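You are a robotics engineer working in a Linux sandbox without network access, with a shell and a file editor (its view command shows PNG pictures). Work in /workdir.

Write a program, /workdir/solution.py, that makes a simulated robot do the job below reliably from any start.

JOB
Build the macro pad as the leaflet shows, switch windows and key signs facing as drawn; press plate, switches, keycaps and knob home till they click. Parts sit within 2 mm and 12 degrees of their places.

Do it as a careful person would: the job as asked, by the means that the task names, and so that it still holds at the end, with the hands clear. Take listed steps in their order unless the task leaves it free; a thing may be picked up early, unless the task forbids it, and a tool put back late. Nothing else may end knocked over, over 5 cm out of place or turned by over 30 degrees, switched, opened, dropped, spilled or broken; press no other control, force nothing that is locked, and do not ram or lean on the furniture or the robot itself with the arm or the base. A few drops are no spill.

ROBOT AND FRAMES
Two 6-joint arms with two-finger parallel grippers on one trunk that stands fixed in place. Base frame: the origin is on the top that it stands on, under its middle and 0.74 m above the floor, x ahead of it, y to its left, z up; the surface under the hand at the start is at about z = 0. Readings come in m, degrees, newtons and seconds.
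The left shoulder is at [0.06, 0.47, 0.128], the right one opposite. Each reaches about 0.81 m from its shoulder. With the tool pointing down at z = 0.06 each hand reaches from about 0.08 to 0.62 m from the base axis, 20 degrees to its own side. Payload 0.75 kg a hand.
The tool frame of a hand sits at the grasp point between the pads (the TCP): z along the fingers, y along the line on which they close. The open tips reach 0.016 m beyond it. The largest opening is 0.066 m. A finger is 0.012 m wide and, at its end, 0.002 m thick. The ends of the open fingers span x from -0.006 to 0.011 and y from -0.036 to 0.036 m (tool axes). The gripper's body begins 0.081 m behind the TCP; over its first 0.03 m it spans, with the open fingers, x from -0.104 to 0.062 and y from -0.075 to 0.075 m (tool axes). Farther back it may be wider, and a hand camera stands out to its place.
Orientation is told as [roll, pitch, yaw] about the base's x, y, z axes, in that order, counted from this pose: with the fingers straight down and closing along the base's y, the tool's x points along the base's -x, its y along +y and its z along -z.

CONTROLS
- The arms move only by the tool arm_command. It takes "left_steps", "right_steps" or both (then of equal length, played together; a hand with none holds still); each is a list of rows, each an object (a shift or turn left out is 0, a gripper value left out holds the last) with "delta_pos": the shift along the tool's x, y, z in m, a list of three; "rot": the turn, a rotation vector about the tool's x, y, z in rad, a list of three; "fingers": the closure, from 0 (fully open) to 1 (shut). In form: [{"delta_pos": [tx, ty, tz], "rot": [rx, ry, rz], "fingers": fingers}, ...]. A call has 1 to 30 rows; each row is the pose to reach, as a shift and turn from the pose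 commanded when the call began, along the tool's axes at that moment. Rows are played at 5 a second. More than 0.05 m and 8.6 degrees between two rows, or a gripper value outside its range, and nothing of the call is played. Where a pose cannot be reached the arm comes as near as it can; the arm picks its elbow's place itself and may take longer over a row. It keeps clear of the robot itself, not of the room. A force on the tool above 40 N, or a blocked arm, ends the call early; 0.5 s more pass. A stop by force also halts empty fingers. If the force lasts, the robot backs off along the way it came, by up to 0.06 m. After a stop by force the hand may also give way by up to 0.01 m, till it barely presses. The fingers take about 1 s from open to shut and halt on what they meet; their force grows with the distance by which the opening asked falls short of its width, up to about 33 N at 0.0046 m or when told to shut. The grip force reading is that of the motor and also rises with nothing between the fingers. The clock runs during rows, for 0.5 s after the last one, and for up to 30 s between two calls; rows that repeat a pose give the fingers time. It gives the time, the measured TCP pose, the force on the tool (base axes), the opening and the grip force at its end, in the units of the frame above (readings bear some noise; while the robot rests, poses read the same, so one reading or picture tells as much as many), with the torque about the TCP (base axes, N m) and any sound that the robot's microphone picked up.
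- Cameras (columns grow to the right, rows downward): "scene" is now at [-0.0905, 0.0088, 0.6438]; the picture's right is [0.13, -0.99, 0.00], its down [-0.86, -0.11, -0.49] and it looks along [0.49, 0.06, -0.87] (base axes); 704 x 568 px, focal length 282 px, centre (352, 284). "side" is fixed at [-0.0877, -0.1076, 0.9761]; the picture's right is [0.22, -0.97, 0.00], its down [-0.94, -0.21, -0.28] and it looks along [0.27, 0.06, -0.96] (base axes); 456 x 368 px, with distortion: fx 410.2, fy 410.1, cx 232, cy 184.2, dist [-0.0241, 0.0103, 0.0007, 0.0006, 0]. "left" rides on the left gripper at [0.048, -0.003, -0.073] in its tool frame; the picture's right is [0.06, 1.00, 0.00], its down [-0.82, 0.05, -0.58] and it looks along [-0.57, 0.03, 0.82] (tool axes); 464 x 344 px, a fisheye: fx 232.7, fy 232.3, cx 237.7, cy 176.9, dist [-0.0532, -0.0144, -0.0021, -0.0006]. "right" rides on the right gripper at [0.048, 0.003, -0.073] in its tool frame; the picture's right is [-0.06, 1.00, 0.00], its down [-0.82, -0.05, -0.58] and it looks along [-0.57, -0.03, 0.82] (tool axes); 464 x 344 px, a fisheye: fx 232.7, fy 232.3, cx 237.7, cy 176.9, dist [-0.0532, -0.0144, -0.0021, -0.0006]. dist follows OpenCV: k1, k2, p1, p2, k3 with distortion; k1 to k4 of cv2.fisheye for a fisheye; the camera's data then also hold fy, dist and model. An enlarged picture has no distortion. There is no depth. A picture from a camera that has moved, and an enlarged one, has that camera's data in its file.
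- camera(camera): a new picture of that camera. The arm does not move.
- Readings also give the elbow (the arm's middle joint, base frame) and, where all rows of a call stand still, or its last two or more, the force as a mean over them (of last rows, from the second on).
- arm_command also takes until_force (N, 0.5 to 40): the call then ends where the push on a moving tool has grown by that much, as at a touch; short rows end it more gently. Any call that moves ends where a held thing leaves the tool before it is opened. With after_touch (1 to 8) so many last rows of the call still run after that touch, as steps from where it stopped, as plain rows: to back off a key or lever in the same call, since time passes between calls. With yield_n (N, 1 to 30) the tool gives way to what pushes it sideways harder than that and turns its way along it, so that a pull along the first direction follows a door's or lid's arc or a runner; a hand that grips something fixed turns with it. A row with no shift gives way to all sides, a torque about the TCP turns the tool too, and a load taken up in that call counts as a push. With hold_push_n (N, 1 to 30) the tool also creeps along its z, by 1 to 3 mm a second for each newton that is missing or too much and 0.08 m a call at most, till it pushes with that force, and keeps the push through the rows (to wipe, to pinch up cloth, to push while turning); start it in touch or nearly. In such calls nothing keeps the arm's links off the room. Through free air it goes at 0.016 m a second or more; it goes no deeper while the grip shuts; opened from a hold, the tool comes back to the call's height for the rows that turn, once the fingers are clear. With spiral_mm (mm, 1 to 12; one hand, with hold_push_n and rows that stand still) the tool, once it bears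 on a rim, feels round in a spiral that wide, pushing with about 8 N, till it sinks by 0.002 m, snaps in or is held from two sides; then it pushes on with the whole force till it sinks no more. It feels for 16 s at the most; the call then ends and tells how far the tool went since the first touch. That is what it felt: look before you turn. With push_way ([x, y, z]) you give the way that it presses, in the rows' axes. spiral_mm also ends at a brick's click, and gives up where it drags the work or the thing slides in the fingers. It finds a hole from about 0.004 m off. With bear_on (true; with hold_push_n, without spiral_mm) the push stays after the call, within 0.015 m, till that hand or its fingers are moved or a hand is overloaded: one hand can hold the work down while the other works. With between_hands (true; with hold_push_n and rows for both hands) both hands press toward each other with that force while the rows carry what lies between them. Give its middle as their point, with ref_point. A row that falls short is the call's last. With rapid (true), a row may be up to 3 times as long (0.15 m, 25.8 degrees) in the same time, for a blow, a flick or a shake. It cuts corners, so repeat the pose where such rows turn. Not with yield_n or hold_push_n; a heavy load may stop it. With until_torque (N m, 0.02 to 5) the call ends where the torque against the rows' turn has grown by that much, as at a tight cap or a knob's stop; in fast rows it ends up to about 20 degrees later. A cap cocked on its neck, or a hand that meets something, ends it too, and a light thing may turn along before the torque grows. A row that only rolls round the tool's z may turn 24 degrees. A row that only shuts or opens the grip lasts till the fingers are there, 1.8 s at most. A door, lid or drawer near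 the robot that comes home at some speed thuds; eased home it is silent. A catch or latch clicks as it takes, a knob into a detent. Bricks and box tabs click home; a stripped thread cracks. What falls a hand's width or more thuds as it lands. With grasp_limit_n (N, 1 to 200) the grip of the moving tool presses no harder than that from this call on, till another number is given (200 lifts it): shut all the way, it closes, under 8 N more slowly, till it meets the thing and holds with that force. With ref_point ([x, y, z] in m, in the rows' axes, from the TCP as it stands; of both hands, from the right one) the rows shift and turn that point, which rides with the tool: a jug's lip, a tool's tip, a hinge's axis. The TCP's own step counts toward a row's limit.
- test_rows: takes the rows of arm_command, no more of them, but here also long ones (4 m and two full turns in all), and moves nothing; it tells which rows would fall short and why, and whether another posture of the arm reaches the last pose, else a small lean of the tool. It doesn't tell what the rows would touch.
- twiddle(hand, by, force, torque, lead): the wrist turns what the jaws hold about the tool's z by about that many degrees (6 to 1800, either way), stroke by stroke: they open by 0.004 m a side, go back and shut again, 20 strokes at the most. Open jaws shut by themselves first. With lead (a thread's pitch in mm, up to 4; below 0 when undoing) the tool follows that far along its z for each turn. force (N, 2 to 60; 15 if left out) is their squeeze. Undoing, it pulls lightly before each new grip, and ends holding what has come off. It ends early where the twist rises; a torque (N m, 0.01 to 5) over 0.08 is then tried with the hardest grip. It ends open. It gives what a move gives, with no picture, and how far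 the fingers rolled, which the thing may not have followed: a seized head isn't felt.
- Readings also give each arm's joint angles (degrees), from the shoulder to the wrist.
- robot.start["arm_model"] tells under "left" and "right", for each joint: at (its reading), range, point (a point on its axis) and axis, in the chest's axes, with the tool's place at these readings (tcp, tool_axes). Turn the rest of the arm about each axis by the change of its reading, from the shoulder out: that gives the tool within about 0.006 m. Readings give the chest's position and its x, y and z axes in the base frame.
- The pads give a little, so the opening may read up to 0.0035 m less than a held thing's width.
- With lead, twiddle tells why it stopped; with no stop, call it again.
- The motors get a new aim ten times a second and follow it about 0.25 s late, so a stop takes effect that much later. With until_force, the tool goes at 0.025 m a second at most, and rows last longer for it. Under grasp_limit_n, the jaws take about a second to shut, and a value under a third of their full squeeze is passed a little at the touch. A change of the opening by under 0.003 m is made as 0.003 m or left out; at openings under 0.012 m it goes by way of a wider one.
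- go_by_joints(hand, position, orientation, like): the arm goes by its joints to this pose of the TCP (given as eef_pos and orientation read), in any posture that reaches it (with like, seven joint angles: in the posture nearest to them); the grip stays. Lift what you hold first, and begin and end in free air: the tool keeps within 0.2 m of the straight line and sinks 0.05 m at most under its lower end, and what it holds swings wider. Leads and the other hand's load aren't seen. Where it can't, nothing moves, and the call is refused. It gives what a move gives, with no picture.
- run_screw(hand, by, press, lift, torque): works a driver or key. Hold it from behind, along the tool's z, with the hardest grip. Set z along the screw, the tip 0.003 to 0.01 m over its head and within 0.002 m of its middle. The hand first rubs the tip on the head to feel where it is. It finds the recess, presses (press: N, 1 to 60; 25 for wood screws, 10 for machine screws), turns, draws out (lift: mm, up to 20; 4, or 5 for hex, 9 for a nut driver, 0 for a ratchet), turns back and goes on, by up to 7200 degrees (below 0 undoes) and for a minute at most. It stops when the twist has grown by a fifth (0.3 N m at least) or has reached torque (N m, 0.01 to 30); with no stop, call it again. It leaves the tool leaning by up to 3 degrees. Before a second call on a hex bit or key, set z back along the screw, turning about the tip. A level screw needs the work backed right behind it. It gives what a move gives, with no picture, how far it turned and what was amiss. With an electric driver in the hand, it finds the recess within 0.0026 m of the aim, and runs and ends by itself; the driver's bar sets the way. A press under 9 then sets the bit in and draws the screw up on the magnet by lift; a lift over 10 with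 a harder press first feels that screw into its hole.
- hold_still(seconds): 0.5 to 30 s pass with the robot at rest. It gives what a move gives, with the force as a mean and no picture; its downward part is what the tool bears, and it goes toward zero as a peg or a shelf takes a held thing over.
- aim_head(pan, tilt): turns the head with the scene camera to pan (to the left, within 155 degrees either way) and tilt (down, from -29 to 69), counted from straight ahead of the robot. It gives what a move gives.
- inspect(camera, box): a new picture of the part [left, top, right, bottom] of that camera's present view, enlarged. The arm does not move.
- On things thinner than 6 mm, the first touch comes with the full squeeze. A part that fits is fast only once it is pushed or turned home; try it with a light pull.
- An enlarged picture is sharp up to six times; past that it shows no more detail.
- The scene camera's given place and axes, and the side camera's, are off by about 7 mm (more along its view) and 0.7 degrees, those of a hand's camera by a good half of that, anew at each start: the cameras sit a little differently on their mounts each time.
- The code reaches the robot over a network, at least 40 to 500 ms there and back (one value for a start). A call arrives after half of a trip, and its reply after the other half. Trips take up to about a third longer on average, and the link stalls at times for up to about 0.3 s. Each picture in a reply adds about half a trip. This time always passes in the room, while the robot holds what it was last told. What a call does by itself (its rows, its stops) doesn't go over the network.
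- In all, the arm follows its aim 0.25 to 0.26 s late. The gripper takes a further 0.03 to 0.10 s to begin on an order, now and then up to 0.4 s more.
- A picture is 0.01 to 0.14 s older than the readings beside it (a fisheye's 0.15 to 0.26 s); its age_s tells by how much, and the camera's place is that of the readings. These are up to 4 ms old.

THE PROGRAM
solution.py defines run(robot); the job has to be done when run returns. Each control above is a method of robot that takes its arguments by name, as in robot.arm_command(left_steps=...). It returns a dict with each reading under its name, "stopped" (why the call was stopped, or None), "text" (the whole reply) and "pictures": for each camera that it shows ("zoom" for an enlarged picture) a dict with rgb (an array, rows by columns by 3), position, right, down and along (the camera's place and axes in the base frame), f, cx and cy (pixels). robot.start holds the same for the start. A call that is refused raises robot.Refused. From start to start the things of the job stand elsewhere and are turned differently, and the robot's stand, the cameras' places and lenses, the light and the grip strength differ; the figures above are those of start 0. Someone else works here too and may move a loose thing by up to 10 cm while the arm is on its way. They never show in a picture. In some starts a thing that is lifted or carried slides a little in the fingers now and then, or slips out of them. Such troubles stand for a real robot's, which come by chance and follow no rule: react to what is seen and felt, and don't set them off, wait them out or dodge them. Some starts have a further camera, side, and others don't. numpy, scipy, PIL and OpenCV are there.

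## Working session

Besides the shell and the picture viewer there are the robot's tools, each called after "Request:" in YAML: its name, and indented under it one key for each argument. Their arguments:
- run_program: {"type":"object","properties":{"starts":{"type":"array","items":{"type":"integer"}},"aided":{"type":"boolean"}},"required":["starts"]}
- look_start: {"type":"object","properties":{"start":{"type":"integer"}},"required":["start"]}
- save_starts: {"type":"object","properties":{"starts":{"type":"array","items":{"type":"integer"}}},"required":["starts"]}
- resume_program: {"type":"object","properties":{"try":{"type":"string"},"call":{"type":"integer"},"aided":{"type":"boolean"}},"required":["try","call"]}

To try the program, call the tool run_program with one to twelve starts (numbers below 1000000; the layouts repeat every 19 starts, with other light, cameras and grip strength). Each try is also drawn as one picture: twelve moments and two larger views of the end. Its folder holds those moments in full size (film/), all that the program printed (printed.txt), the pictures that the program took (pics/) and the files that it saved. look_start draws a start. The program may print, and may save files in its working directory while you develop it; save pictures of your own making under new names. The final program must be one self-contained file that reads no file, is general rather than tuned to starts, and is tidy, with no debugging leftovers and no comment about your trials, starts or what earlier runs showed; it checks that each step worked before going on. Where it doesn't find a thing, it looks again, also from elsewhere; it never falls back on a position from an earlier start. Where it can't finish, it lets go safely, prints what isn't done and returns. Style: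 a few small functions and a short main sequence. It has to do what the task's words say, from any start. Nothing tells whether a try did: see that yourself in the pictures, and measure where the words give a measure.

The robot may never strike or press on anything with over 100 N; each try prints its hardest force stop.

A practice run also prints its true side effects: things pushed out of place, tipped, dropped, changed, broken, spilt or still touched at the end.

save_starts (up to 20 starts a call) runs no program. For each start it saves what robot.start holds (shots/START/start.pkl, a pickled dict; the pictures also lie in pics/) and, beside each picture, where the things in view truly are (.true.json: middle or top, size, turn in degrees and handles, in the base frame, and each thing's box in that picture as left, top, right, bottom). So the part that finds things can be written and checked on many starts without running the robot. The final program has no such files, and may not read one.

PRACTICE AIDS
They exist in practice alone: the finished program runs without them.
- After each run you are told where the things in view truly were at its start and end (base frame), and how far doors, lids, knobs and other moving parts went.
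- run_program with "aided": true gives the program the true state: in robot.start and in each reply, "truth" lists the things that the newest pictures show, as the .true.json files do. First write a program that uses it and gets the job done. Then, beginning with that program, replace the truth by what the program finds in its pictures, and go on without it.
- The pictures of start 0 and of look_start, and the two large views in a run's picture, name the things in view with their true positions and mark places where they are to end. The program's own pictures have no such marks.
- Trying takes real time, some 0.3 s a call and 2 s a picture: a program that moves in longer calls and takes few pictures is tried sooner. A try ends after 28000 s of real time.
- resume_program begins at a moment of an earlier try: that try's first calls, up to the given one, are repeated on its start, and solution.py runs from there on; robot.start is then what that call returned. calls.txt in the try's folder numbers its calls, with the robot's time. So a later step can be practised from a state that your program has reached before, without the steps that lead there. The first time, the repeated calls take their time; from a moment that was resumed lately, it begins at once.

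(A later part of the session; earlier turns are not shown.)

```bash
cd /workdir; python3 tools/sum.py 30
```

```text
19 CRASH step 0 {}
20 ['Not done 0 the board could not be fitted'] {'survey': 4, 'scan': 25}
      0:the fingers do not hold it@54
      0:it is not where it was seen@99
      0:it is not where it was seen@108
      0:the fingers do not hold it@127
      0:it is not where it was seen@193
      0:the fingers do not hold it@208
      0:the fingers do not hold it@246
      0:the fingers do not hold it@267
21 ['Not done 1 the plate could not be fitted'] {'survey': 2, 'scan': 14}
      1:the pad is not seen@149
      1:there is no free spot for it@149
      1:there is no free spot for it@149
      1:there is no free spot for it@149
      1:there is no free spot for it@149
      1:there is no free spot for it@149
      1:there is no free spot for it@149
      1:there is no free spot for it@149
22 ['Not done 0 the board could not be fitted'] {'survey': 4, 'scan': 38, 'set': 1}
      0:STOP@58 the held thing left the tool; the commanded pose i
      0:stopped (left hand): the held thing left the tool; the comma@57
      0:the fingers do not hold it@88
      0:it is not seen in the fingers@111
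      0:the fingers do not hold it@202
      0:the fingers do not hold it@283
      0:the fingers do not hold it@314
      0:the fingers do not hold it@338
      ... 9
23 CRASH step 0 {}
24 CRASH step 0 {}
25 CRASH step 0 {'survey': 1}
26 ['Done 19 calls 1592 cpu 641'] {'survey': 4, 'scan': 52, 'spiral': 4, 'set': 12, 'blocked': 1}
      0:it is not where it was seen@66
      5:the fingers do not hold it@436
      7:something is in the fingers' way@607
      9:it is not where it was seen@739
      9:the hand does not get there@752
      9:the fingers do not hold it@818
      9:the fingers do not hold it@892
      10:REFUSED@991 REFUSED 991 go_by_joints it found no way there;
      ... 33
27 ['Done 19 calls 1720 cpu 466'] {'survey': 2, 'scan': 46, 'set': 15, 'spiral': 6}
      0:it is not seen in the fingers@57
      0:it is not seen in the fingers@86
      2:the fingers do not hold it@274
      4:the fingers do not hold it@427
      9:REFUSED@847 REFUSED 847 go_by_joints it found no way there;
      9:the fingers do not hold it@887
      15:REFUSED@1330 REFUSED 1330 go_by_joints it found no way there
      17:REFUSED@1509 REFUSED 1509 go_by_joints it found no way there
28 ['Not done 1 the plate could not be fitted'] {'survey': 3, 'scan': 9, 'spiral': 2}
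      0:it is not where it was seen@50
      0:it is not where it was seen@60
      1:the pad is not seen@194
      1:there is no free spot for it@194
      1:there is no free spot for it@194
      1:there is no free spot for it@194
      1:there is no free spot for it@194
      1:there is no free spot for it@194
      ... 10
29 ['Not done 0 the board could not be fitted'] {'survey': 8, 'scan': 36}
      0:it is not where it was seen@89
      0:it is not where it was seen@119
      0:it is not where it was seen@168
      0:it is not where it was seen@212
      0:it is not where it was seen@236
      0:the fingers do not hold it@256
      0:it is not where it was seen@286
      0:the fingers do not hold it@318
30 ['Done 19 calls 1559 cpu 910'] {'survey': 4, 'scan': 91, 'spiral': 9, 'set': 6, 'blocked': 1}
      9:REFUSED@596 REFUSED 596 go_by_joints it found no way there;
      9:REFUSED@598 REFUSED 598 go_by_joints it found no way there;
      13:something is in the fingers' way@1221
      14:STOP@1341 the force on the tool passed its limit at 41 N (th
      14:it has not clicked@1341
again board 38 [0.12 0.19 0.34 0.84 0.86]
again cap 35 [0.31 0.38 0.76 0.86 0.91]
again knob 3 [0.44 0.44 0.46 0.5  0.51]
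again plate 5 [0.51 0.54 0.65 0.67 0.67]
again switch 52 [0.28 0.39 0.66 0.93 0.99]
again white 6 [0.46 0.49 0.66 0.76 0.78]
click cap {'press14': 2, 'press21': 8, 'press28': 1, 'push': 8, 'reach': 1, 'spiral': 1}
click knob {'press21': 2, 'press28': 1}
click plate {'press14': 1, 'press21': 1, 'press28': 1}
click switch {'press14': 3, 'push': 11, 'reach': 1, 'spiral': 9}
click white {'press21': 1, 'push': 2}
held board 16 [0.28 0.3  0.66 0.78 0.79]
held cap 54 [0.57 0.61 0.71 0.84 0.87]
held knob 6 [0.56 0.57 0.6  0.64 0.65]
held plate 10 [0.56 0.58 0.68 0.77 0.78]
held switch 64 [0.43 0.59 0.72 0.83 0.84]
held white 10 [0.51 0.54 0.64 0.76 0.76]
off board 16 [ 1.1   1.18  9.3  20.42 21.1 ]
off cap 24 [0.2  0.32 0.5  1.17 6.1 ]
off knob 3 [0.5  0.55 1.   1.45 1.5 ]
off plate 3 [0.7  0.73 1.   3.52 3.8 ]
off switch 30 [ 0.3   0.3   0.5   6.98 11.  ]
off white 3 [0.5  0.5  0.5  0.77 0.8 ]
pad board 23 [0.59 0.68 0.78 0.85 0.85]
pad cap 45 [0.66 0.71 0.8  0.86 0.87]
pad knob 6 [0.77 0.78 0.82 0.83 0.83]
pad plate 11 [0.15 0.16 0.64 0.8  0.8 ]
pad switch 55 [0.56 0.59 0.7  0.82 0.85]
pad white 8 [0.75 0.76 0.8  0.85 0.85]
seated board 16 [0.03 0.1  0.38 0.85 0.85]
seated cap 24 [0.4  0.81 0.89 0.93 0.94]
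seated knob 3 [0.63 0.64 0.68 0.69 0.69]
seated plate 3 [0.67 0.67 0.69 0.73 0.73]
seated switch 30 [0.31 0.38 0.79 0.93 0.95]
seated white 3 [0.9  0.9  0.91 0.92 0.92]
settle 232 [ 1.  1.  1.  9. 12.]
```

```bash
cd /workdir && wc -l src/*.py tools/* && cat src/a_geom.py src/b_model.py src/c_see.py
```

```text
   63 src/a_geom.py
   83 src/b_model.py
  119 src/c_see.py
   95 src/d_parts.py
  183 src/e_find.py
  231 src/f_arm.py
  230 src/g_bench.py
  203 src/h_job.py
    4 tools/J.pkl
   68 tools/dev.py
    5 tools/ed.py
   60 tools/lib0.py
   72 tools/lib1.py
    3 tools/mk.sh
   17 tools/mont.py
   16 tools/pics.py
    0 tools/sig.pkl
   34 tools/sum.py
   15 tools/sv.py
   71 tools/tail.py
  123 tools/vis.py
   10 tools/vs.py
 1705 total
from collections import namedtuple
from dataclasses import dataclass
from functools import lru_cache
from itertools import product

import cv2
import numpy as np
from scipy.ndimage import gaussian_filter
from scipy.spatial import ConvexHull
from scipy.spatial.distance import cdist
from scipy.spatial.transform import Rotation

# ---------------------------------------------------------------- frames (mm, degrees)

X, Y, Z = np.eye(3)


def frame(axes=np.eye(3), origin=(0, 0, 0)):
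    T = np.eye(4)
    T[:3, :3], T[:3, 3] = axes, origin
    return T


def shift(*xyz):
    return frame(origin=np.ravel(xyz))


def turn(vector):
    return frame(Rotation.from_rotvec(np.array(vector, float), degrees=True).as_matrix())


def inv(T):
    return frame(T[:3, :3].T, -T[:3, :3].T @ T[:3, 3])


def carry(T, points):
    return np.asarray(points) @ T[:3, :3].T + T[:3, 3]


def length(v):
    return np.linalg.norm(v, axis=-1)


def unit(v):
    return v / (length(v)[..., None] + 1e-12)


def twist(T):
    """A frame as six numbers: shift and rotation vector."""
    return np.r_[T[:3, 3], Rotation.from_matrix(T[:3, :3]).as_rotvec(degrees=True)]


def from_twist(v):
    return shift(v[:3]) @ turn(v[3:])


def angle(a, b):
    return np.degrees(np.arccos(np.clip(unit(a) @ unit(b), -1, 1)))


def swing(a, b):
    """The shortest turn that takes direction a to direction b."""
    return turn(unit(np.cross(a, b) + 1e-9 * X) * angle(a, b))

# ---------------------------------------------------------------- solid models

COLOURS = {
    "none": (.62, .63, .63), "mat": (.47, .50, .55), "rack": (.12, .12, .12), "wood": (.95, .78, .55),
    "brass": (.80, .58, .17), "rim": (.22, .28, .38), "black": (.14, .14, .14), "window": (.30, .30, .30),
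    "light": (1.1, 1.1, 1.05), "board": (.62, .63, .63), "steel": (.60, .58, .53), "mirror": [np.nan] * 3,
    "red top": (1, .56, .48), "blue top": (.54, .72, 1), "red stem": (.80, .28, .25), "blue stem": (.23, .39, .79),
    "white": (.74, .73, .69), "green": (.28, .64, .30), "teal": (.18, .64, .66), "purple": (.58, .33, .75),
    "red": (.70, .21, .19), "yellow": (.92, .79, .20), "orange": (.95, .52, .19), "pink": (.98, .58, .78)}
COLOURS.update({name + " shade": np.multiply(rgb, .6) for name, rgb in COLOURS.items()})
OPPONENT = np.array([(.58, .58, .58), (1.4, -1.4, 0), (.8, .8, -1.6)], "f4").T
TINT = np.sqrt(np.array(list(COLOURS.values()), "f4")) @ OPPONENT


class Model:
    """A union of convex solids, each given by a colour's name and its corners."""

    def __init__(self, solids, step=.5):
        planes, points, ways = [], [], []
        for _, corners in solids:
            hull = ConvexHull(corners)
            planes.append(np.unique(hull.equations.round(5), axis=0))
            folds = (hull.equations[:, None, :3] * hull.equations[hull.neighbors, :3]).sum(2) < .9995
            for i, k in zip(*np.nonzero(folds & (hull.neighbors > np.arange(len(folds))[:, None]))):
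                a, b = hull.points[np.delete(hull.simplices[i], k)]
                n = max(1, int(length(b - a) / step))
                points.append(np.linspace(a, b, 2 * n + 1)[1::2])
                ways.append(np.tile(unit(b - a), (n, 1)))
        self.solids, self.points, self.ways = solids, np.vstack(points), np.vstack(ways)
        self.planes = [p.astype("f4") for p in planes]
        self.labels = [list(COLOURS).index(name) for name, _ in solids]
        self.corners = np.vstack([corners for _, corners in solids])
        self.middle = (self.corners.min(0) + self.corners.max(0)) / 2
        self.centres = np.array([np.mean(corners, 0) for _, corners in solids])
        self.radii = np.array([length(corners - c).max() for (_, corners), c in zip(solids, self.centres)])

    def cast(self, origins, rays):
        """How far along each ray the model is met, and with which colour."""
        depth, label = np.full(len(rays), np.inf, "f4"), np.zeros(len(rays), int)
        origins = np.broadcast_to(origins, rays.shape)
        near = cdist(self.centres, origins, "sqeuclidean") - (
            self.centres @ unit(rays).T - (origins * unit(rays)).sum(1)) ** 2 < self.radii[:, None] ** 2
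        origins, rays = origins.T.astype("f4"), rays.T.astype("f4")
        for planes, colour, k in zip(self.planes, self.labels, map(np.flatnonzero, near)):
            slope = planes[:, :3] @ rays[:, k] + 1e-12
            t = -(planes[:, :3] @ origins[:, k] + planes[:, 3:]) / slope
            enter, leave = np.where(slope < 0, t, 0).max(0), np.where(slope > 0, t, 1e9).min(0)
            hit = (enter < leave) & (enter < depth[k])
            depth[k[hit]], label[k[hit]] = enter[hit], colour
        return depth, label

    def distance(self, points, most=20):
        """A lower bound of each point's distance from the model; negative inside."""
        gap = np.full(len(points), most, float)
        for planes, k in zip(self.planes, cdist(self.centres, points) < self.radii[:, None] + most):
            gap[k] = np.minimum(gap[k], (planes[:, :3] @ points[k].T + planes[:, 3:]).max(0))
        return gap


def slab(xs, ys, zs):
    return [(x, y, z) for x in xs for y in ys for z in zs]


def box(width, depth, *zs, r=0):
    """Corners of a centred rectangle, rounded by r, at the heights zs."""
    return [(sx * (width / 2 - r * a), sy * (depth / 2 - r * b), z) for z in zs
            for sx in (-1, 1) for sy in (-1, 1) for a, b in ((0, 1), (.293, .293), (1, 0))]


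def disc(size, *zs, at=(0, 0), n=12):
    return [(at[0] + size / 2 * np.cos(a), at[1] + size / 2 * np.sin(a), z)
            for a in np.arange(n) * 2 * np.pi / n for z in zs]


def faced(colour, corners):
    """A prism with a coloured top and dark sides."""
    top = np.max(corners, 0)[2] - .05
    return [(colour, np.maximum(corners, [-1e9, -1e9, top])), ("black", np.minimum(corners, [1e9, 1e9, top]))]


def placed(solids, T):
    return [(name, carry(T, corners)) for name, corners in solids]

# ---------------------------------------------------------------- fitting models to pictures


def camera_pose(picture):
    axes = Rotation.from_matrix(np.c_[picture["right"], picture["down"], picture["along"]])
    return frame(axes.as_matrix(), 1000 * np.array(picture["position"]))


def unsigned(v):
    """Vectors in the plane with their angles doubled, so that opposite ones are equal."""
    return np.stack([v[..., 0] ** 2 - v[..., 1] ** 2, 2 * v[..., 0] * v[..., 1]], -1)


class View:
    """An undistorted picture and its camera's pose. A thing is a pair of a model and a pose."""

    def __init__(self, picture, pose):
        self.pose, self.f, self.centre = pose, picture["f"], np.array([picture["cx"], picture["cy"]]) - .5
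        self.size = np.array(picture["rgb"].shape[1::-1])
        self.soft = cv2.GaussianBlur(np.sqrt(picture["rgb"].astype("f4") / 255) @ OPPONENT, (0, 0), 1)

    def depth(self, points):
        return (points - self.pose[:3, 3]) @ self.pose[:3, 2]

    def pixels(self, points):
        points = carry(inv(self.pose), points)
        return self.f * points[..., :2] / np.maximum(points[..., 2:], 1) + self.centre

    def rays(self, uv):
        return (uv - self.centre) / self.f @ self.pose[:3, :2].T + self.pose[:3, 2]

    def sample(self, uv, grain):
        """Colours at a grid of pixels, averaged over grain pixels."""
        grain = max(1., grain)
        small = cv2.resize(self.soft, None, fx=1 / grain, fy=1 / grain, interpolation=cv2.INTER_AREA)
        return cv2.remap(small, ((uv + .5) / grain - .5).astype("f4"), None, cv2.INTER_LINEAR,
                         borderMode=cv2.BORDER_REPLICATE)

    def facing(self, point):
        """A frame at the point with its z along the line of sight."""
        return shift(point) @ swing(Z, point - self.pose[:3, 3])

    def trace(self, things, uv):
        """Depth and colour of the nearest thing at these pixels."""
        rays = self.rays(uv)
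        depth, label = np.array([model.cast(carry(inv(T), self.pose[:3, 3]), rays @ T[:3, :3])
                                 for model, T in things]).swapaxes(0, 1)
        return depth.min(0), label[depth.argmin(0), np.arange(len(uv))].astype(int)

    def outline(self, model, T, others=()):
        """Visible model points where the colour changes, with the normal and the change there."""
        P, things = carry(T, model.points), [(model, T), *others]
        uv, depth = self.pixels(P), self.depth(P)
        normal = unit(self.pixels(P + .01 * model.ways @ T[:3, :3].T) - uv)[:, ::-1] * [-1, 1]
        k = np.flatnonzero((depth > 5) & (uv > 4).all(1) & (uv < self.size - 5).all(1))
        k = k[self.trace(things, uv[k])[0] > depth[k] - .15]
        (near_a, a), (near_b, b) = (self.trace(things, uv[k] + side * normal[k]) for side in (-.8, .8))
        edge = (TINT[a] != TINT[b]).any(1) & (np.abs(np.minimum(near_a, near_b) / depth[k] - 1) < 10 / self.f)
        return model.points[k[edge]], normal[k[edge]], np.nan_to_num(TINT[b[edge]] - TINT[a[edge]])

    def edges(self, uv, normal, change, reach):
        """Distance along each normal to the best matching edge, and that edge's strength."""
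        steps = np.arange(-reach - 2, reach + 3)
        line = (uv[:, None] + steps[:, None] * normal[:, None]).astype("f4")
        profile = cv2.remap(self.soft, line, None, cv2.INTER_LINEAR, borderMode=cv2.BORDER_REPLICATE)
        slope = (profile[:, 2:] - profile[:, :-2]) / 2
        match = np.maximum((slope * change[:, None]).sum(2), 0) + .08 * np.abs(slope[..., 0])
        match /= length(change)[:, None] + .03
        a, b, c = match[:, :-2], match[:, 1:-1], match[:, 2:]
        peaks = b * ((b >= a) & (b >= c)) * np.exp(-(steps[2:-2] / reach) ** 2)
        best = np.arange(len(uv)), peaks.argmax(1)
        fine = np.clip((a - c)[best] / np.minimum(2 * (a - 2 * b + c)[best], -1e-9), -.5, .5)
        return steps[2:-2][best[1]] + fine, np.minimum(peaks[best] / .02, 1)

    def fit(self, model, T, others=(), reaches=(2, 1.2, .8, .5, .4), slack=(20, 20)):
        """Pull the outline onto the picture's edges; gives the pose and a score from 0 to 1."""
        start, v, stiff = T, np.zeros(6), np.repeat(slack, 6 // len(slack)) ** -2.
        for reach in reaches:
            points, normal, change = self.outline(model, T, others)
            if len(points) < 20:
                return T, 0
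            reach = max(3, int(reach * self.f / np.median(self.depth(carry(T, points)))))
            uv = self.pixels(carry(T, points))
            distance, weight = self.edges(uv, normal, change, reach)

            def miss(v):
                return ((self.pixels(carry(start @ from_twist(v), points)) - uv) * normal).sum(1) - distance
            J = (np.array([miss(v + e) for e in .01 * np.eye(6)]) - miss(v)) / .01
            for spread in np.maximum(reach * np.array([.5, .35, .25, .2]), .6):
                r = miss(v)
                W = J * weight / (1 + (r / spread) ** 2) ** 2 / 4
                v = v - np.linalg.solve(W @ J.T + np.diag(stiff), W @ r + stiff * v)
            T = start @ from_twist(v)
        return T, np.mean(weight * np.exp(-miss(v) ** 2 / 2))

    def slide(self, model, guesses, reach, others=()):
        """Slide each guess over the picture by up to reach; gives poses and their matches, the best first."""
        scale = self.f / max(self.depth(guesses[0][:3, 3]), 80)
        grain, found = max(1, reach * scale / 24), []
        small = cv2.resize(self.soft, None, fx=1 / grain, fy=1 / grain, interpolation=cv2.INTER_AREA)
        slope = np.stack(np.gradient(cv2.GaussianBlur(small, (0, 0), .8), axis=(1, 0)), 2)
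        size = np.linalg.norm(slope, axis=(2, 3))[..., None]
        cues = np.dstack([slope.reshape(*size.shape[:2], 6) / (size + .02),
                          unsigned(slope[..., 0]) / (size ** 2 + 2 * np.median(size) ** 2 + 1e-9)])
        cues = np.pad(cues, ((25, 25), (25, 25), (0, 0)))
        for T in guesses:
            points, normal, change = self.outline(model, T, others)
            cells = np.round((self.pixels(carry(T, points)) + .5) / grain + .5).astype(int)
            wanted = np.c_[normal.repeat(3, 1) * np.tile(unit(change), 2), unsigned(normal) * ~change.any(1)[:, None]]
            match = sum((cues[v:v + 49, u:u + 49] @ w for (u, v), w in zip(cells, wanted.astype("f4"))), np.zeros((49, 49)))
            v, u = np.unravel_index(match.argmax(), match.shape)
            found.append((shift(self.pose[:3, :2] @ [u - 24, v - 24] * grain / scale) @ T, match.max() / (len(points) + 20)))
        return sorted(found, key=lambda pair: -pair[1])

    def seek(self, model, guesses, reach, others=(), keep=3, **options):
        """Fit the few guesses that match best after sliding, and keep the best fit."""
        return max((self.fit(model, T, others, **options) for T, _ in self.slide(model, guesses, reach, others)[:keep]),
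                   key=lambda pair: pair[1])
```

```bash
cd /workdir && cat src/d_parts.py src/e_find.py
```

```text
# ---------------------------------------------------------------- the kit
# Pad frame: origin in the middle of the fitted plate's top face, x to the right, y to the back.

ORIGIN = np.eye(4)
KEYS = dict(zip(["white", "green", "teal", "purple", "red", "yellow", "orange", "pink"], 19.05 * np.array(
    [(-3.25, -.5), (-2.25, -.5), (-1.25, -.5), (-.25, -.5), (1.25, -.5), (2.25, -.5), (3.25, -.5), (2.25, .5)])))
SHAFT = np.array([9.525, 12])
RIM, MAT, TABLE = 1.5, -19.5, -29.5
ARROW = [[(4.7, 0), (.2, 4), (.2, -4)], [(.3, 1.55), (.3, -1.55), (-4.6, 1.55), (-4.6, -1.55)]]
SIGNS = {
    "white": ("black", 0, [[(0, 4.7), (-4.7, .2), (4.7, .2)], [(-2.9, .3), (2.9, .3), (-2.9, -4.2), (2.9, -4.2)]]),
    "green": ("light", 0, [[(4.3, 0), (-3.2, 4.3), (-3.2, -4.3)]]),
    "teal": ("light", 0, [[(1.8, 0), (-4.5, 4), (-4.5, -4)], [(2.1, 3.9), (2.1, -3.9), (4.2, 3.9), (4.2, -3.9)]]),
    "purple": ("light", 0, [[(-4.4, 1.8), (-4.4, -1.8), (0, 1.8), (0, -1.8)],
                            [(-1.4, 1.8), (-1.4, -1.8), (2.7, 4.7), (2.7, -4.7)]]),
    "red": ("light", 180, ARROW), "orange": ("black", 0, ARROW),
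    "yellow": ("black", -90, ARROW), "pink": ("black", 90, ARROW)}


def case_solids():
    shell = np.array(box(169.4, 62.4, MAT, RIM, r=4.4))
    solids = [("black", box(161, 62.2, MAT, MAT + 8.9)), ("brass", box(99.6, 24.4, MAT, MAT + 9.6)),
              ("brass", slab((-70.6, -34), (-32, -30), (MAT + 8, MAT + 15.3)))]
    for s in (-1, 1):
        solids += [("rim", np.maximum(shell, [78.3, -99, -99]) * [s, 1, 1]),
                   ("black", slab((78.25 * s, 79 * s), (-25.4, 25.4), (MAT, RIM - .05)))]
        for t in (-1, 1):
            solids += [("rim", slab((15 * s, 78.3 * s), (25.4 * t, 31.2 * t), (MAT, RIM))),
                       ("black", slab((15.05 * s, 78.3 * s), (25.35 * t, 26 * t), (MAT, RIM - .05)))]
    return solids


def mat_solids():
    solids = [("mat", slab((-290, 290), (-100, 131.5), (TABLE, MAT)))]
    for s in (-1, 1):
        solids += [("wood", slab((-78.7, 78.7), (32.3 * s, 38.3 * s), (MAT, MAT + 6))),
                   ("wood", slab((85.7 * s, 91.7 * s), (-24.4, 24.4), (MAT, MAT + 6))),
                   ("wood", slab(45 * s + np.array([-198, -192]), (-48.5, -17.5), (MAT, MAT + 6.5))),
                   ("rack", slab((117, 270.5), 22 * s + np.array([76.5, 87.5]), (MAT, MAT + 6)))]
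    return solids


def leaflet_solids():
    return placed([("light", slab((-212, 212), (0, 302), (-4, 0))), ("black", slab((8, 195), (12, 78), (-1, .1))),
                   ("brass", slab((17, 186), (20, 71), (-1, .2)))], turn(60 * X))


def board_solids():
    holes = [("black", disc(size, -1, .02, at=key + at, n=8)) for key in KEYS.values()
             for size, at in ((4, (0, 0)), (2.4, (-3.81, 2.54)), (2.4, (2.54, 5.08)))]
    return holes + faced("board", box(148, 42, -1.6, 0, r=1.3)) + faced("light", np.add(box(12, 12, 0, 3), [*SHAFT, 0])) + [
        ("steel", disc(6, 0, 19.4, at=SHAFT)), ("black", np.add(box(10.3, 10.3, 0, 1), [-47, 10, 0]))]


def plate_solids():
    h, (x, y) = 7.15, KEYS["pink"]
    bars = np.sort([-78, 78, *(key[0] + side for key in list(KEYS.values())[:7] for side in (-h, h))])
    pieces = [((-78, 78), ys) for ys in ((-25, -y - h), (h - y, y - h), (y + h, 25))]
    pieces += [(xs, (y - h, y + h)) for xs in ((-78, x - h), (x + h, 78))]
    pieces += [(xs, (-y - h, h - y)) for xs in bars.reshape(-1, 2)]
    return sum((faced("brass", slab(xs, ys, (-1.5, 0))) for xs, ys in pieces), [("black", disc(9, -1, .02, at=SHAFT))])


def switch_solids(colour):
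    return [("black", box(15.6, 15.6, 0, .9, r=.6)), ("black", box(13.7, 13.7, 0, -3.3, r=.5) + box(12.13, 12.13, -5.07, r=.5)),
            ("black", disc(3.75, -5, -7.2, n=8) + disc(2.2, -8.1, n=8)), ("window", slab((-3.15, 3.15), (-3.65, -7.15), (1.3, 6.2))),
            (colour + " top", box(14.6, 14.6, .9, r=.7) + box(14.15, 14.15, 3.6, r=.7) + box(10.9, 10.9, 6.07, r=.7)),
            *((colour + " stem", box(*size)) for size in ((7, 5.47, 6, 6.37), (4, 1.27, 6, 10.3), (1.27, 4, 6, 10.3))),
            *(("brass", np.array(box(1.3, .4, -5, -8)) + pin) for pin in ((-3.81, 2.54, 0), (2.54, 5.08, 0)))]


def cap_solids(colour):
    ink, heading, shapes = SIGNS[colour]
    sign = [(ink, [(x, y, z) for x, y in shape for z in (10, 10.83)]) for shape in shapes]
    return placed(sign, turn(Z * heading)) + [
        (colour, box(18, 18, 0, r=1.1) + box(14.9, 14.9, 9.55, r=1.4) + box(13.75, 13.75, 10.8, r=1.4)),
        (colour + " shade", box(15.5, 15.5, -.02, 1)), (colour, disc(5.6, -.04, 1))]


def knob_solids():
    return [("mirror shade", disc(18.1, 0, 14.4, n=16) + disc(16.6, 15.1, n=16)), ("mirror", disc(16.6, 15, 15.12, n=24))]


SWITCHES = ["red switch", "blue switch"]
MODELS = {"board": Model(board_solids(), 1), "plate": Model(plate_solids(), 1), "knob": Model(knob_solids()),
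          **{name: Model(switch_solids(name.split()[0])) for name in SWITCHES},
          **{colour + " cap": Model(cap_solids(colour)) for colour in KEYS}}
FLAT = {"plate": ((1, 0, -1), 35, cv2.subtract), "board": ((1, 0, 0), 11, cv2.absdiff)}
SMALL = [name for name in MODELS if name not in FLAT]
BORE = Model([("black", disc(6.4, 0, .01))], .25)
JIG, LEAFLET = Model(case_solids() + mat_solids(), 2), Model(leaflet_solids(), 6)
GROUND = Model(mat_solids() + [("none", box(2000, 2000, TABLE - 99, TABLE))], 99)
STAND = Model([("black", disc(116, 0, 10)), ("black", box(84, 84, 0, 40) + disc(60, 500, at=(-130, 0)))]
              + [("black", disc(236, 0, 20, at=(60, y))) for y in (-470, 470)], 99)

# ---------------------------------------------------------------- recognising loose parts

SURE, SPAN = .4, 11
GRID = np.stack(np.meshgrid(*[1.5 * (np.arange(19 + SPAN) - 9 - SPAN // 2 - .5)] * 2, [0]), -1)[:, :, 0]
INNER = GRID[2:-2, 2:-2]


@dataclass(eq=False)
class Part:
    name: str
    pose: np.ndarray
    score: float
    model = property(lambda self: MODELS[self.name])
    thing = property(lambda self: (self.model, self.pose))
    middle = property(lambda self: carry(self.pose, self.model.middle))


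def patterns(patches):
    """Band-passed brightness and colour of square patches, for every shift of a window, as unit vectors."""
    patches = np.asarray(patches, "f4")
    bands = gaussian_filter(patches, (0, .6, .6, 0)) - gaussian_filter(patches, (0, 3, 3, 0))
    windows = np.lib.stride_tricks.sliding_window_view(bands, (20, 20), (1, 2))
    return unit(windows.reshape(*windows.shape[:3], -1))


def drawing(model, axes):
    """The pattern of the model as seen along the z of these axes."""
    points = carry(shift(model.middle) @ axes, INNER.reshape(-1, 3) - 30 * Z)
    points = np.vstack([points + axes[:3, :2] @ d for d in ((.2, .55), (-.55, .2), (-.2, -.55), (.55, -.2))])
    labels = model.cast(points, np.tile(axes[:3, 2], (len(points), 1)))[1]
    return patterns([TINT[labels].reshape(4, *INNER.shape).mean(0)])[0, 3, 3]


@lru_cache(None)
def gallery(name, n=200):
    z, around = np.linspace(-1, 1, 2 * n + 1)[1::2], np.arange(n) * np.pi * (3 - 5 ** .5)
    axes = [swing(Z, (r * np.cos(a), r * np.sin(a), h)) for h, r, a in zip(z, np.sqrt(1 - z * z), around)]
    return axes, np.array([drawing(MODELS[name], a) for a in axes])


def patches(view, frames):
    uv = np.vstack([view.pixels(carry(T, GRID)) for T in frames])
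    return patterns(view.sample(uv, .75 * view.f / view.depth(frames[0][:3, 3])).reshape(-1, *GRID.shape))


def rest_near(name, T):
    """The turn that takes the part into the nearest pose in which it rests on a level top."""
    tilts = (0, 31, 73, 90, 106, 123) if name in SWITCHES else (0, 102, 180)
    ups = np.array([(turn(Z * side) @ turn(X * tilt))[:3, 2] for tilt in tilts for side in range(0, 360, 90)])
    return swing(T[:3, :3] @ ups[np.argmax(ups @ T[2, :3])], Z)


def matched(view, name, guess, others=()):
    """The small part fitted from this guess, scored by its outline, its likeness and how well it rests."""
    model = MODELS[name]
    T, score = view.fit(model, guess, others, slack=(8, 15))
    sight = view.facing(carry(T, model.middle))
    score *= drawing(model, frame((inv(T) @ sight)[:3, :3])) @ patches(view, [sight])[0, SPAN // 2, SPAN // 2]
    return Part(name, T, score * np.interp(length(twist(rest_near(name, T))), (4, 12), (1, .85)))


def quarters(T):
    return [T @ turn(Z * a) for a in range(0, 360, 90)]


def best(parts):
    return max(parts, key=lambda part: part.score, default=None)


def heights(points, things):
    """The height of the topmost thing under or over each point."""
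    above, down = np.c_[points[:, :2], np.full(len(points), 99)], np.tile(-Z, (len(points), 1))
    return 99 - np.min([model.cast(carry(inv(T), above), down @ T[:3, :3])[0] for model, T in things], 0)


def drop(model, T, ground):
    """How far the model can sink till it rests on the ground."""
    corners = carry(T, model.corners)
    return (corners[:, 2] - heights(corners, ground)).min()


def rested(view, model, T, ground):
    """The pose slid along the line of sight till the model lies on the ground."""
    sight = carry(T, model.middle) - view.pose[:3, 3]
    for _ in range(3):
        T = shift(-sight / sight[2] * drop(model, T, ground)) @ T
    return T


def knob_at(view, point, ground, others=()):
    """The knob, standing or lying near a point. It is a mirror, so only the run of its edges tells."""
    model = MODELS["knob"]
    centred = shift(-model.middle)
    guesses = [shift(point) @ rest @ centred for rest in (ORIGIN, *(turn(Z * a) @ turn(90 * X) for a in range(0, 180, 10)))]
    for reach in (12, 5):
        found = view.slide(model, [rested(view, model, T, ground) for T in guesses], reach, others)
        guesses = [T for T, _ in found[:2]]
    T, score = found[0]
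    far, near = sorted((T, T @ inv(centred) @ turn(180 * X) @ centred), key=lambda T: T[:3, 2] @ (T - view.pose)[:3, 3])
    return Part("knob", near if view.slide(BORE, [near], 2, others)[0][1] > .45 else far, 1.1 * score)


def likenesses(view, point, names):
    """Guesses at the small part round a point, from a gallery of its looks."""
    frames = [view.facing(point) @ turn(Z * roll) for roll in range(0, 360, 15)]
    seen = patches(view, frames).reshape(24 * SPAN ** 2, -1)
    for name in (name for name in names if name != "knob"):
        axes, drawn = gallery(name)
        match = (drawn @ seen.T).reshape(-1, SPAN ** 2)
        for k in np.argsort(-match.max(1))[:40]:
            v, u = 1.5 * (np.array(divmod(match[k].argmax(), SPAN)) - SPAN // 2)
            T, centred = frames[k % 24] @ shift(u, v, 0) @ inv(axes[k // 24]), shift(-MODELS[name].middle)
            rest = rest_near(name, T)
            yield Part(name, T @ centred, match[k].max() - .1)
            yield Part(name, shift(T[:3, 3]) @ rest @ frame(T[:3, :3]) @ centred, match[k].max() - length(twist(rest)) / 150)


def recognise(view, point, names, ground, others=(), expected=None):
    """The small part that best explains the picture round a point; an expected one is given the benefit of doubt."""
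    distinct = []
    for guess in sorted(likenesses(view, point, names), key=lambda part: -part.score):
        if len(distinct) < 7 and not any(other.name == guess.name and (
                other.pose * guess.pose)[:3, :3].sum(0).min() > .96 for other in distinct):
            distinct.append(guess)
    found = [matched(view, guess.name, guess.pose, others) for guess in distinct]
    if expected and expected.name != "knob":
        found.append(matched(view, expected.name, view.slide(expected.model, quarters(expected.pose), 10, others)[0][0], others))
        found[-1].score *= 1.15
    if "knob" in names and all(part.score < SURE for part in found):
        found.append(knob_at(view, point, ground, others))
    return best(found)


class Plan:
    """A picture laid out on a level plane, one cell to the mm."""

    def __init__(self, view, xs, ys, height=MAT):
        self.view, self.points = view, np.stack(np.meshgrid(np.arange(*xs), np.arange(*ys), [height]), -1)[:, :, 0]
        self.uv = view.pixels(self.points)
        self.colour = view.sample(self.uv, view.f / view.depth(self.points.mean((0, 1))))
        self.free = ((self.uv > 30) & (self.uv < view.size - 30)).all(2)

    def hide(self, things):
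        """Leave out the cells that show these things."""
        label = self.view.trace(things, self.uv[::2, ::2].reshape(-1, 2))[1].reshape(self.uv[::2, ::2].shape[:2])
        hidden = cv2.erode(cv2.dilate((label > 2).astype("u1"), np.ones((9, 9))), np.ones((7, 7)))
        self.free &= cv2.resize(hidden, self.free.shape[::-1]) == 0

    def flat_part(self, name, others=()):
        """The board or the plate, found by the pattern of its eight key holes."""
        weights, size, contrast = FLAT[name]
        shade = (100 + 150 * self.colour @ np.linalg.solve(OPPONENT, weights)).astype("u1")
        holes = contrast(cv2.medianBlur(shade, size), shade).clip(5, 30) - 5.
        holes = cv2.GaussianBlur(holes * self.free, (0, 0), 2.5)
        holes, (h, w), found = np.pad(np.sqrt(holes), 90), holes.shape, []
        for yaw, stretch in product(range(0, 360, 3), np.arange(.88, 1.13, .04)):
            cells = (np.add(list(KEYS.values()), [[(0, 2)], [(9.5, 2)]]) * [stretch, 1]) @ turn(-yaw * Z)[:2, :2]
            on, between = (sum(holes[v:v + h:2, u:u + w:2] for u, v in row) for row in (cells + 90.5).astype(int))
            k = np.unravel_index((on - between).argmax(), on.shape)
            found.append((on[k] - between[k], yaw, self.points[::2, ::2][k]))
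        _, yaw, point = max(found, key=lambda triple: triple[0])
        guesses = [shift(point) @ turn(Z * (yaw + c)) @ turn((a, b, 0))
                   for a in (-10, 0, 10) for b in (-12, -6, 0, 6, 12) for c in range(-6, 7, 2)]
        return Part(name, *self.view.seek(MODELS[name], guesses, 6, others, 6, reaches=(3, 2, 1.5, 1, 1), slack=(8, 8)))

    def small_parts(self, names, ground, others=(), most=50, first=(), expected=None):
        """What lies at the points named first and at the spots that stand out from their surroundings."""
        levels = (128 + 120 * (self.colour - [1, 0, 0])).clip(0, 255).astype("u1")
        odd = np.minimum(length(cv2.absdiff(levels, cv2.medianBlur(levels, 45))) / 12, 1)
        lines = np.maximum(*(cv2.morphologyEx(odd, cv2.MORPH_OPEN, np.ones(k)) for k in ((1, 61), (61, 1))))
        odd, found = cv2.morphologyEx(odd - lines, cv2.MORPH_OPEN, np.ones((3, 3))).astype("f4"), []
        while len(found) < most:
            spots = cv2.GaussianBlur(odd * self.free, (0, 0), 5)
            if spots.max() < .2 and len(found) >= len(first):
                break
            point = first[len(found)] if len(found) < len(first) else self.points.reshape(-1, 3)[spots.argmax()]
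            found.append(part := recognise(self.view, point, names, ground, others, None if found else expected))
            self.free &= length(self.points - point) > 8
            if part.score > SURE:
                self.hide([part.thing])
        found.sort(key=lambda part: -part.score)
        return [part for i, part in enumerate(found) if all(length(part.middle - other.middle) > 11 for other in found[:i])]
```

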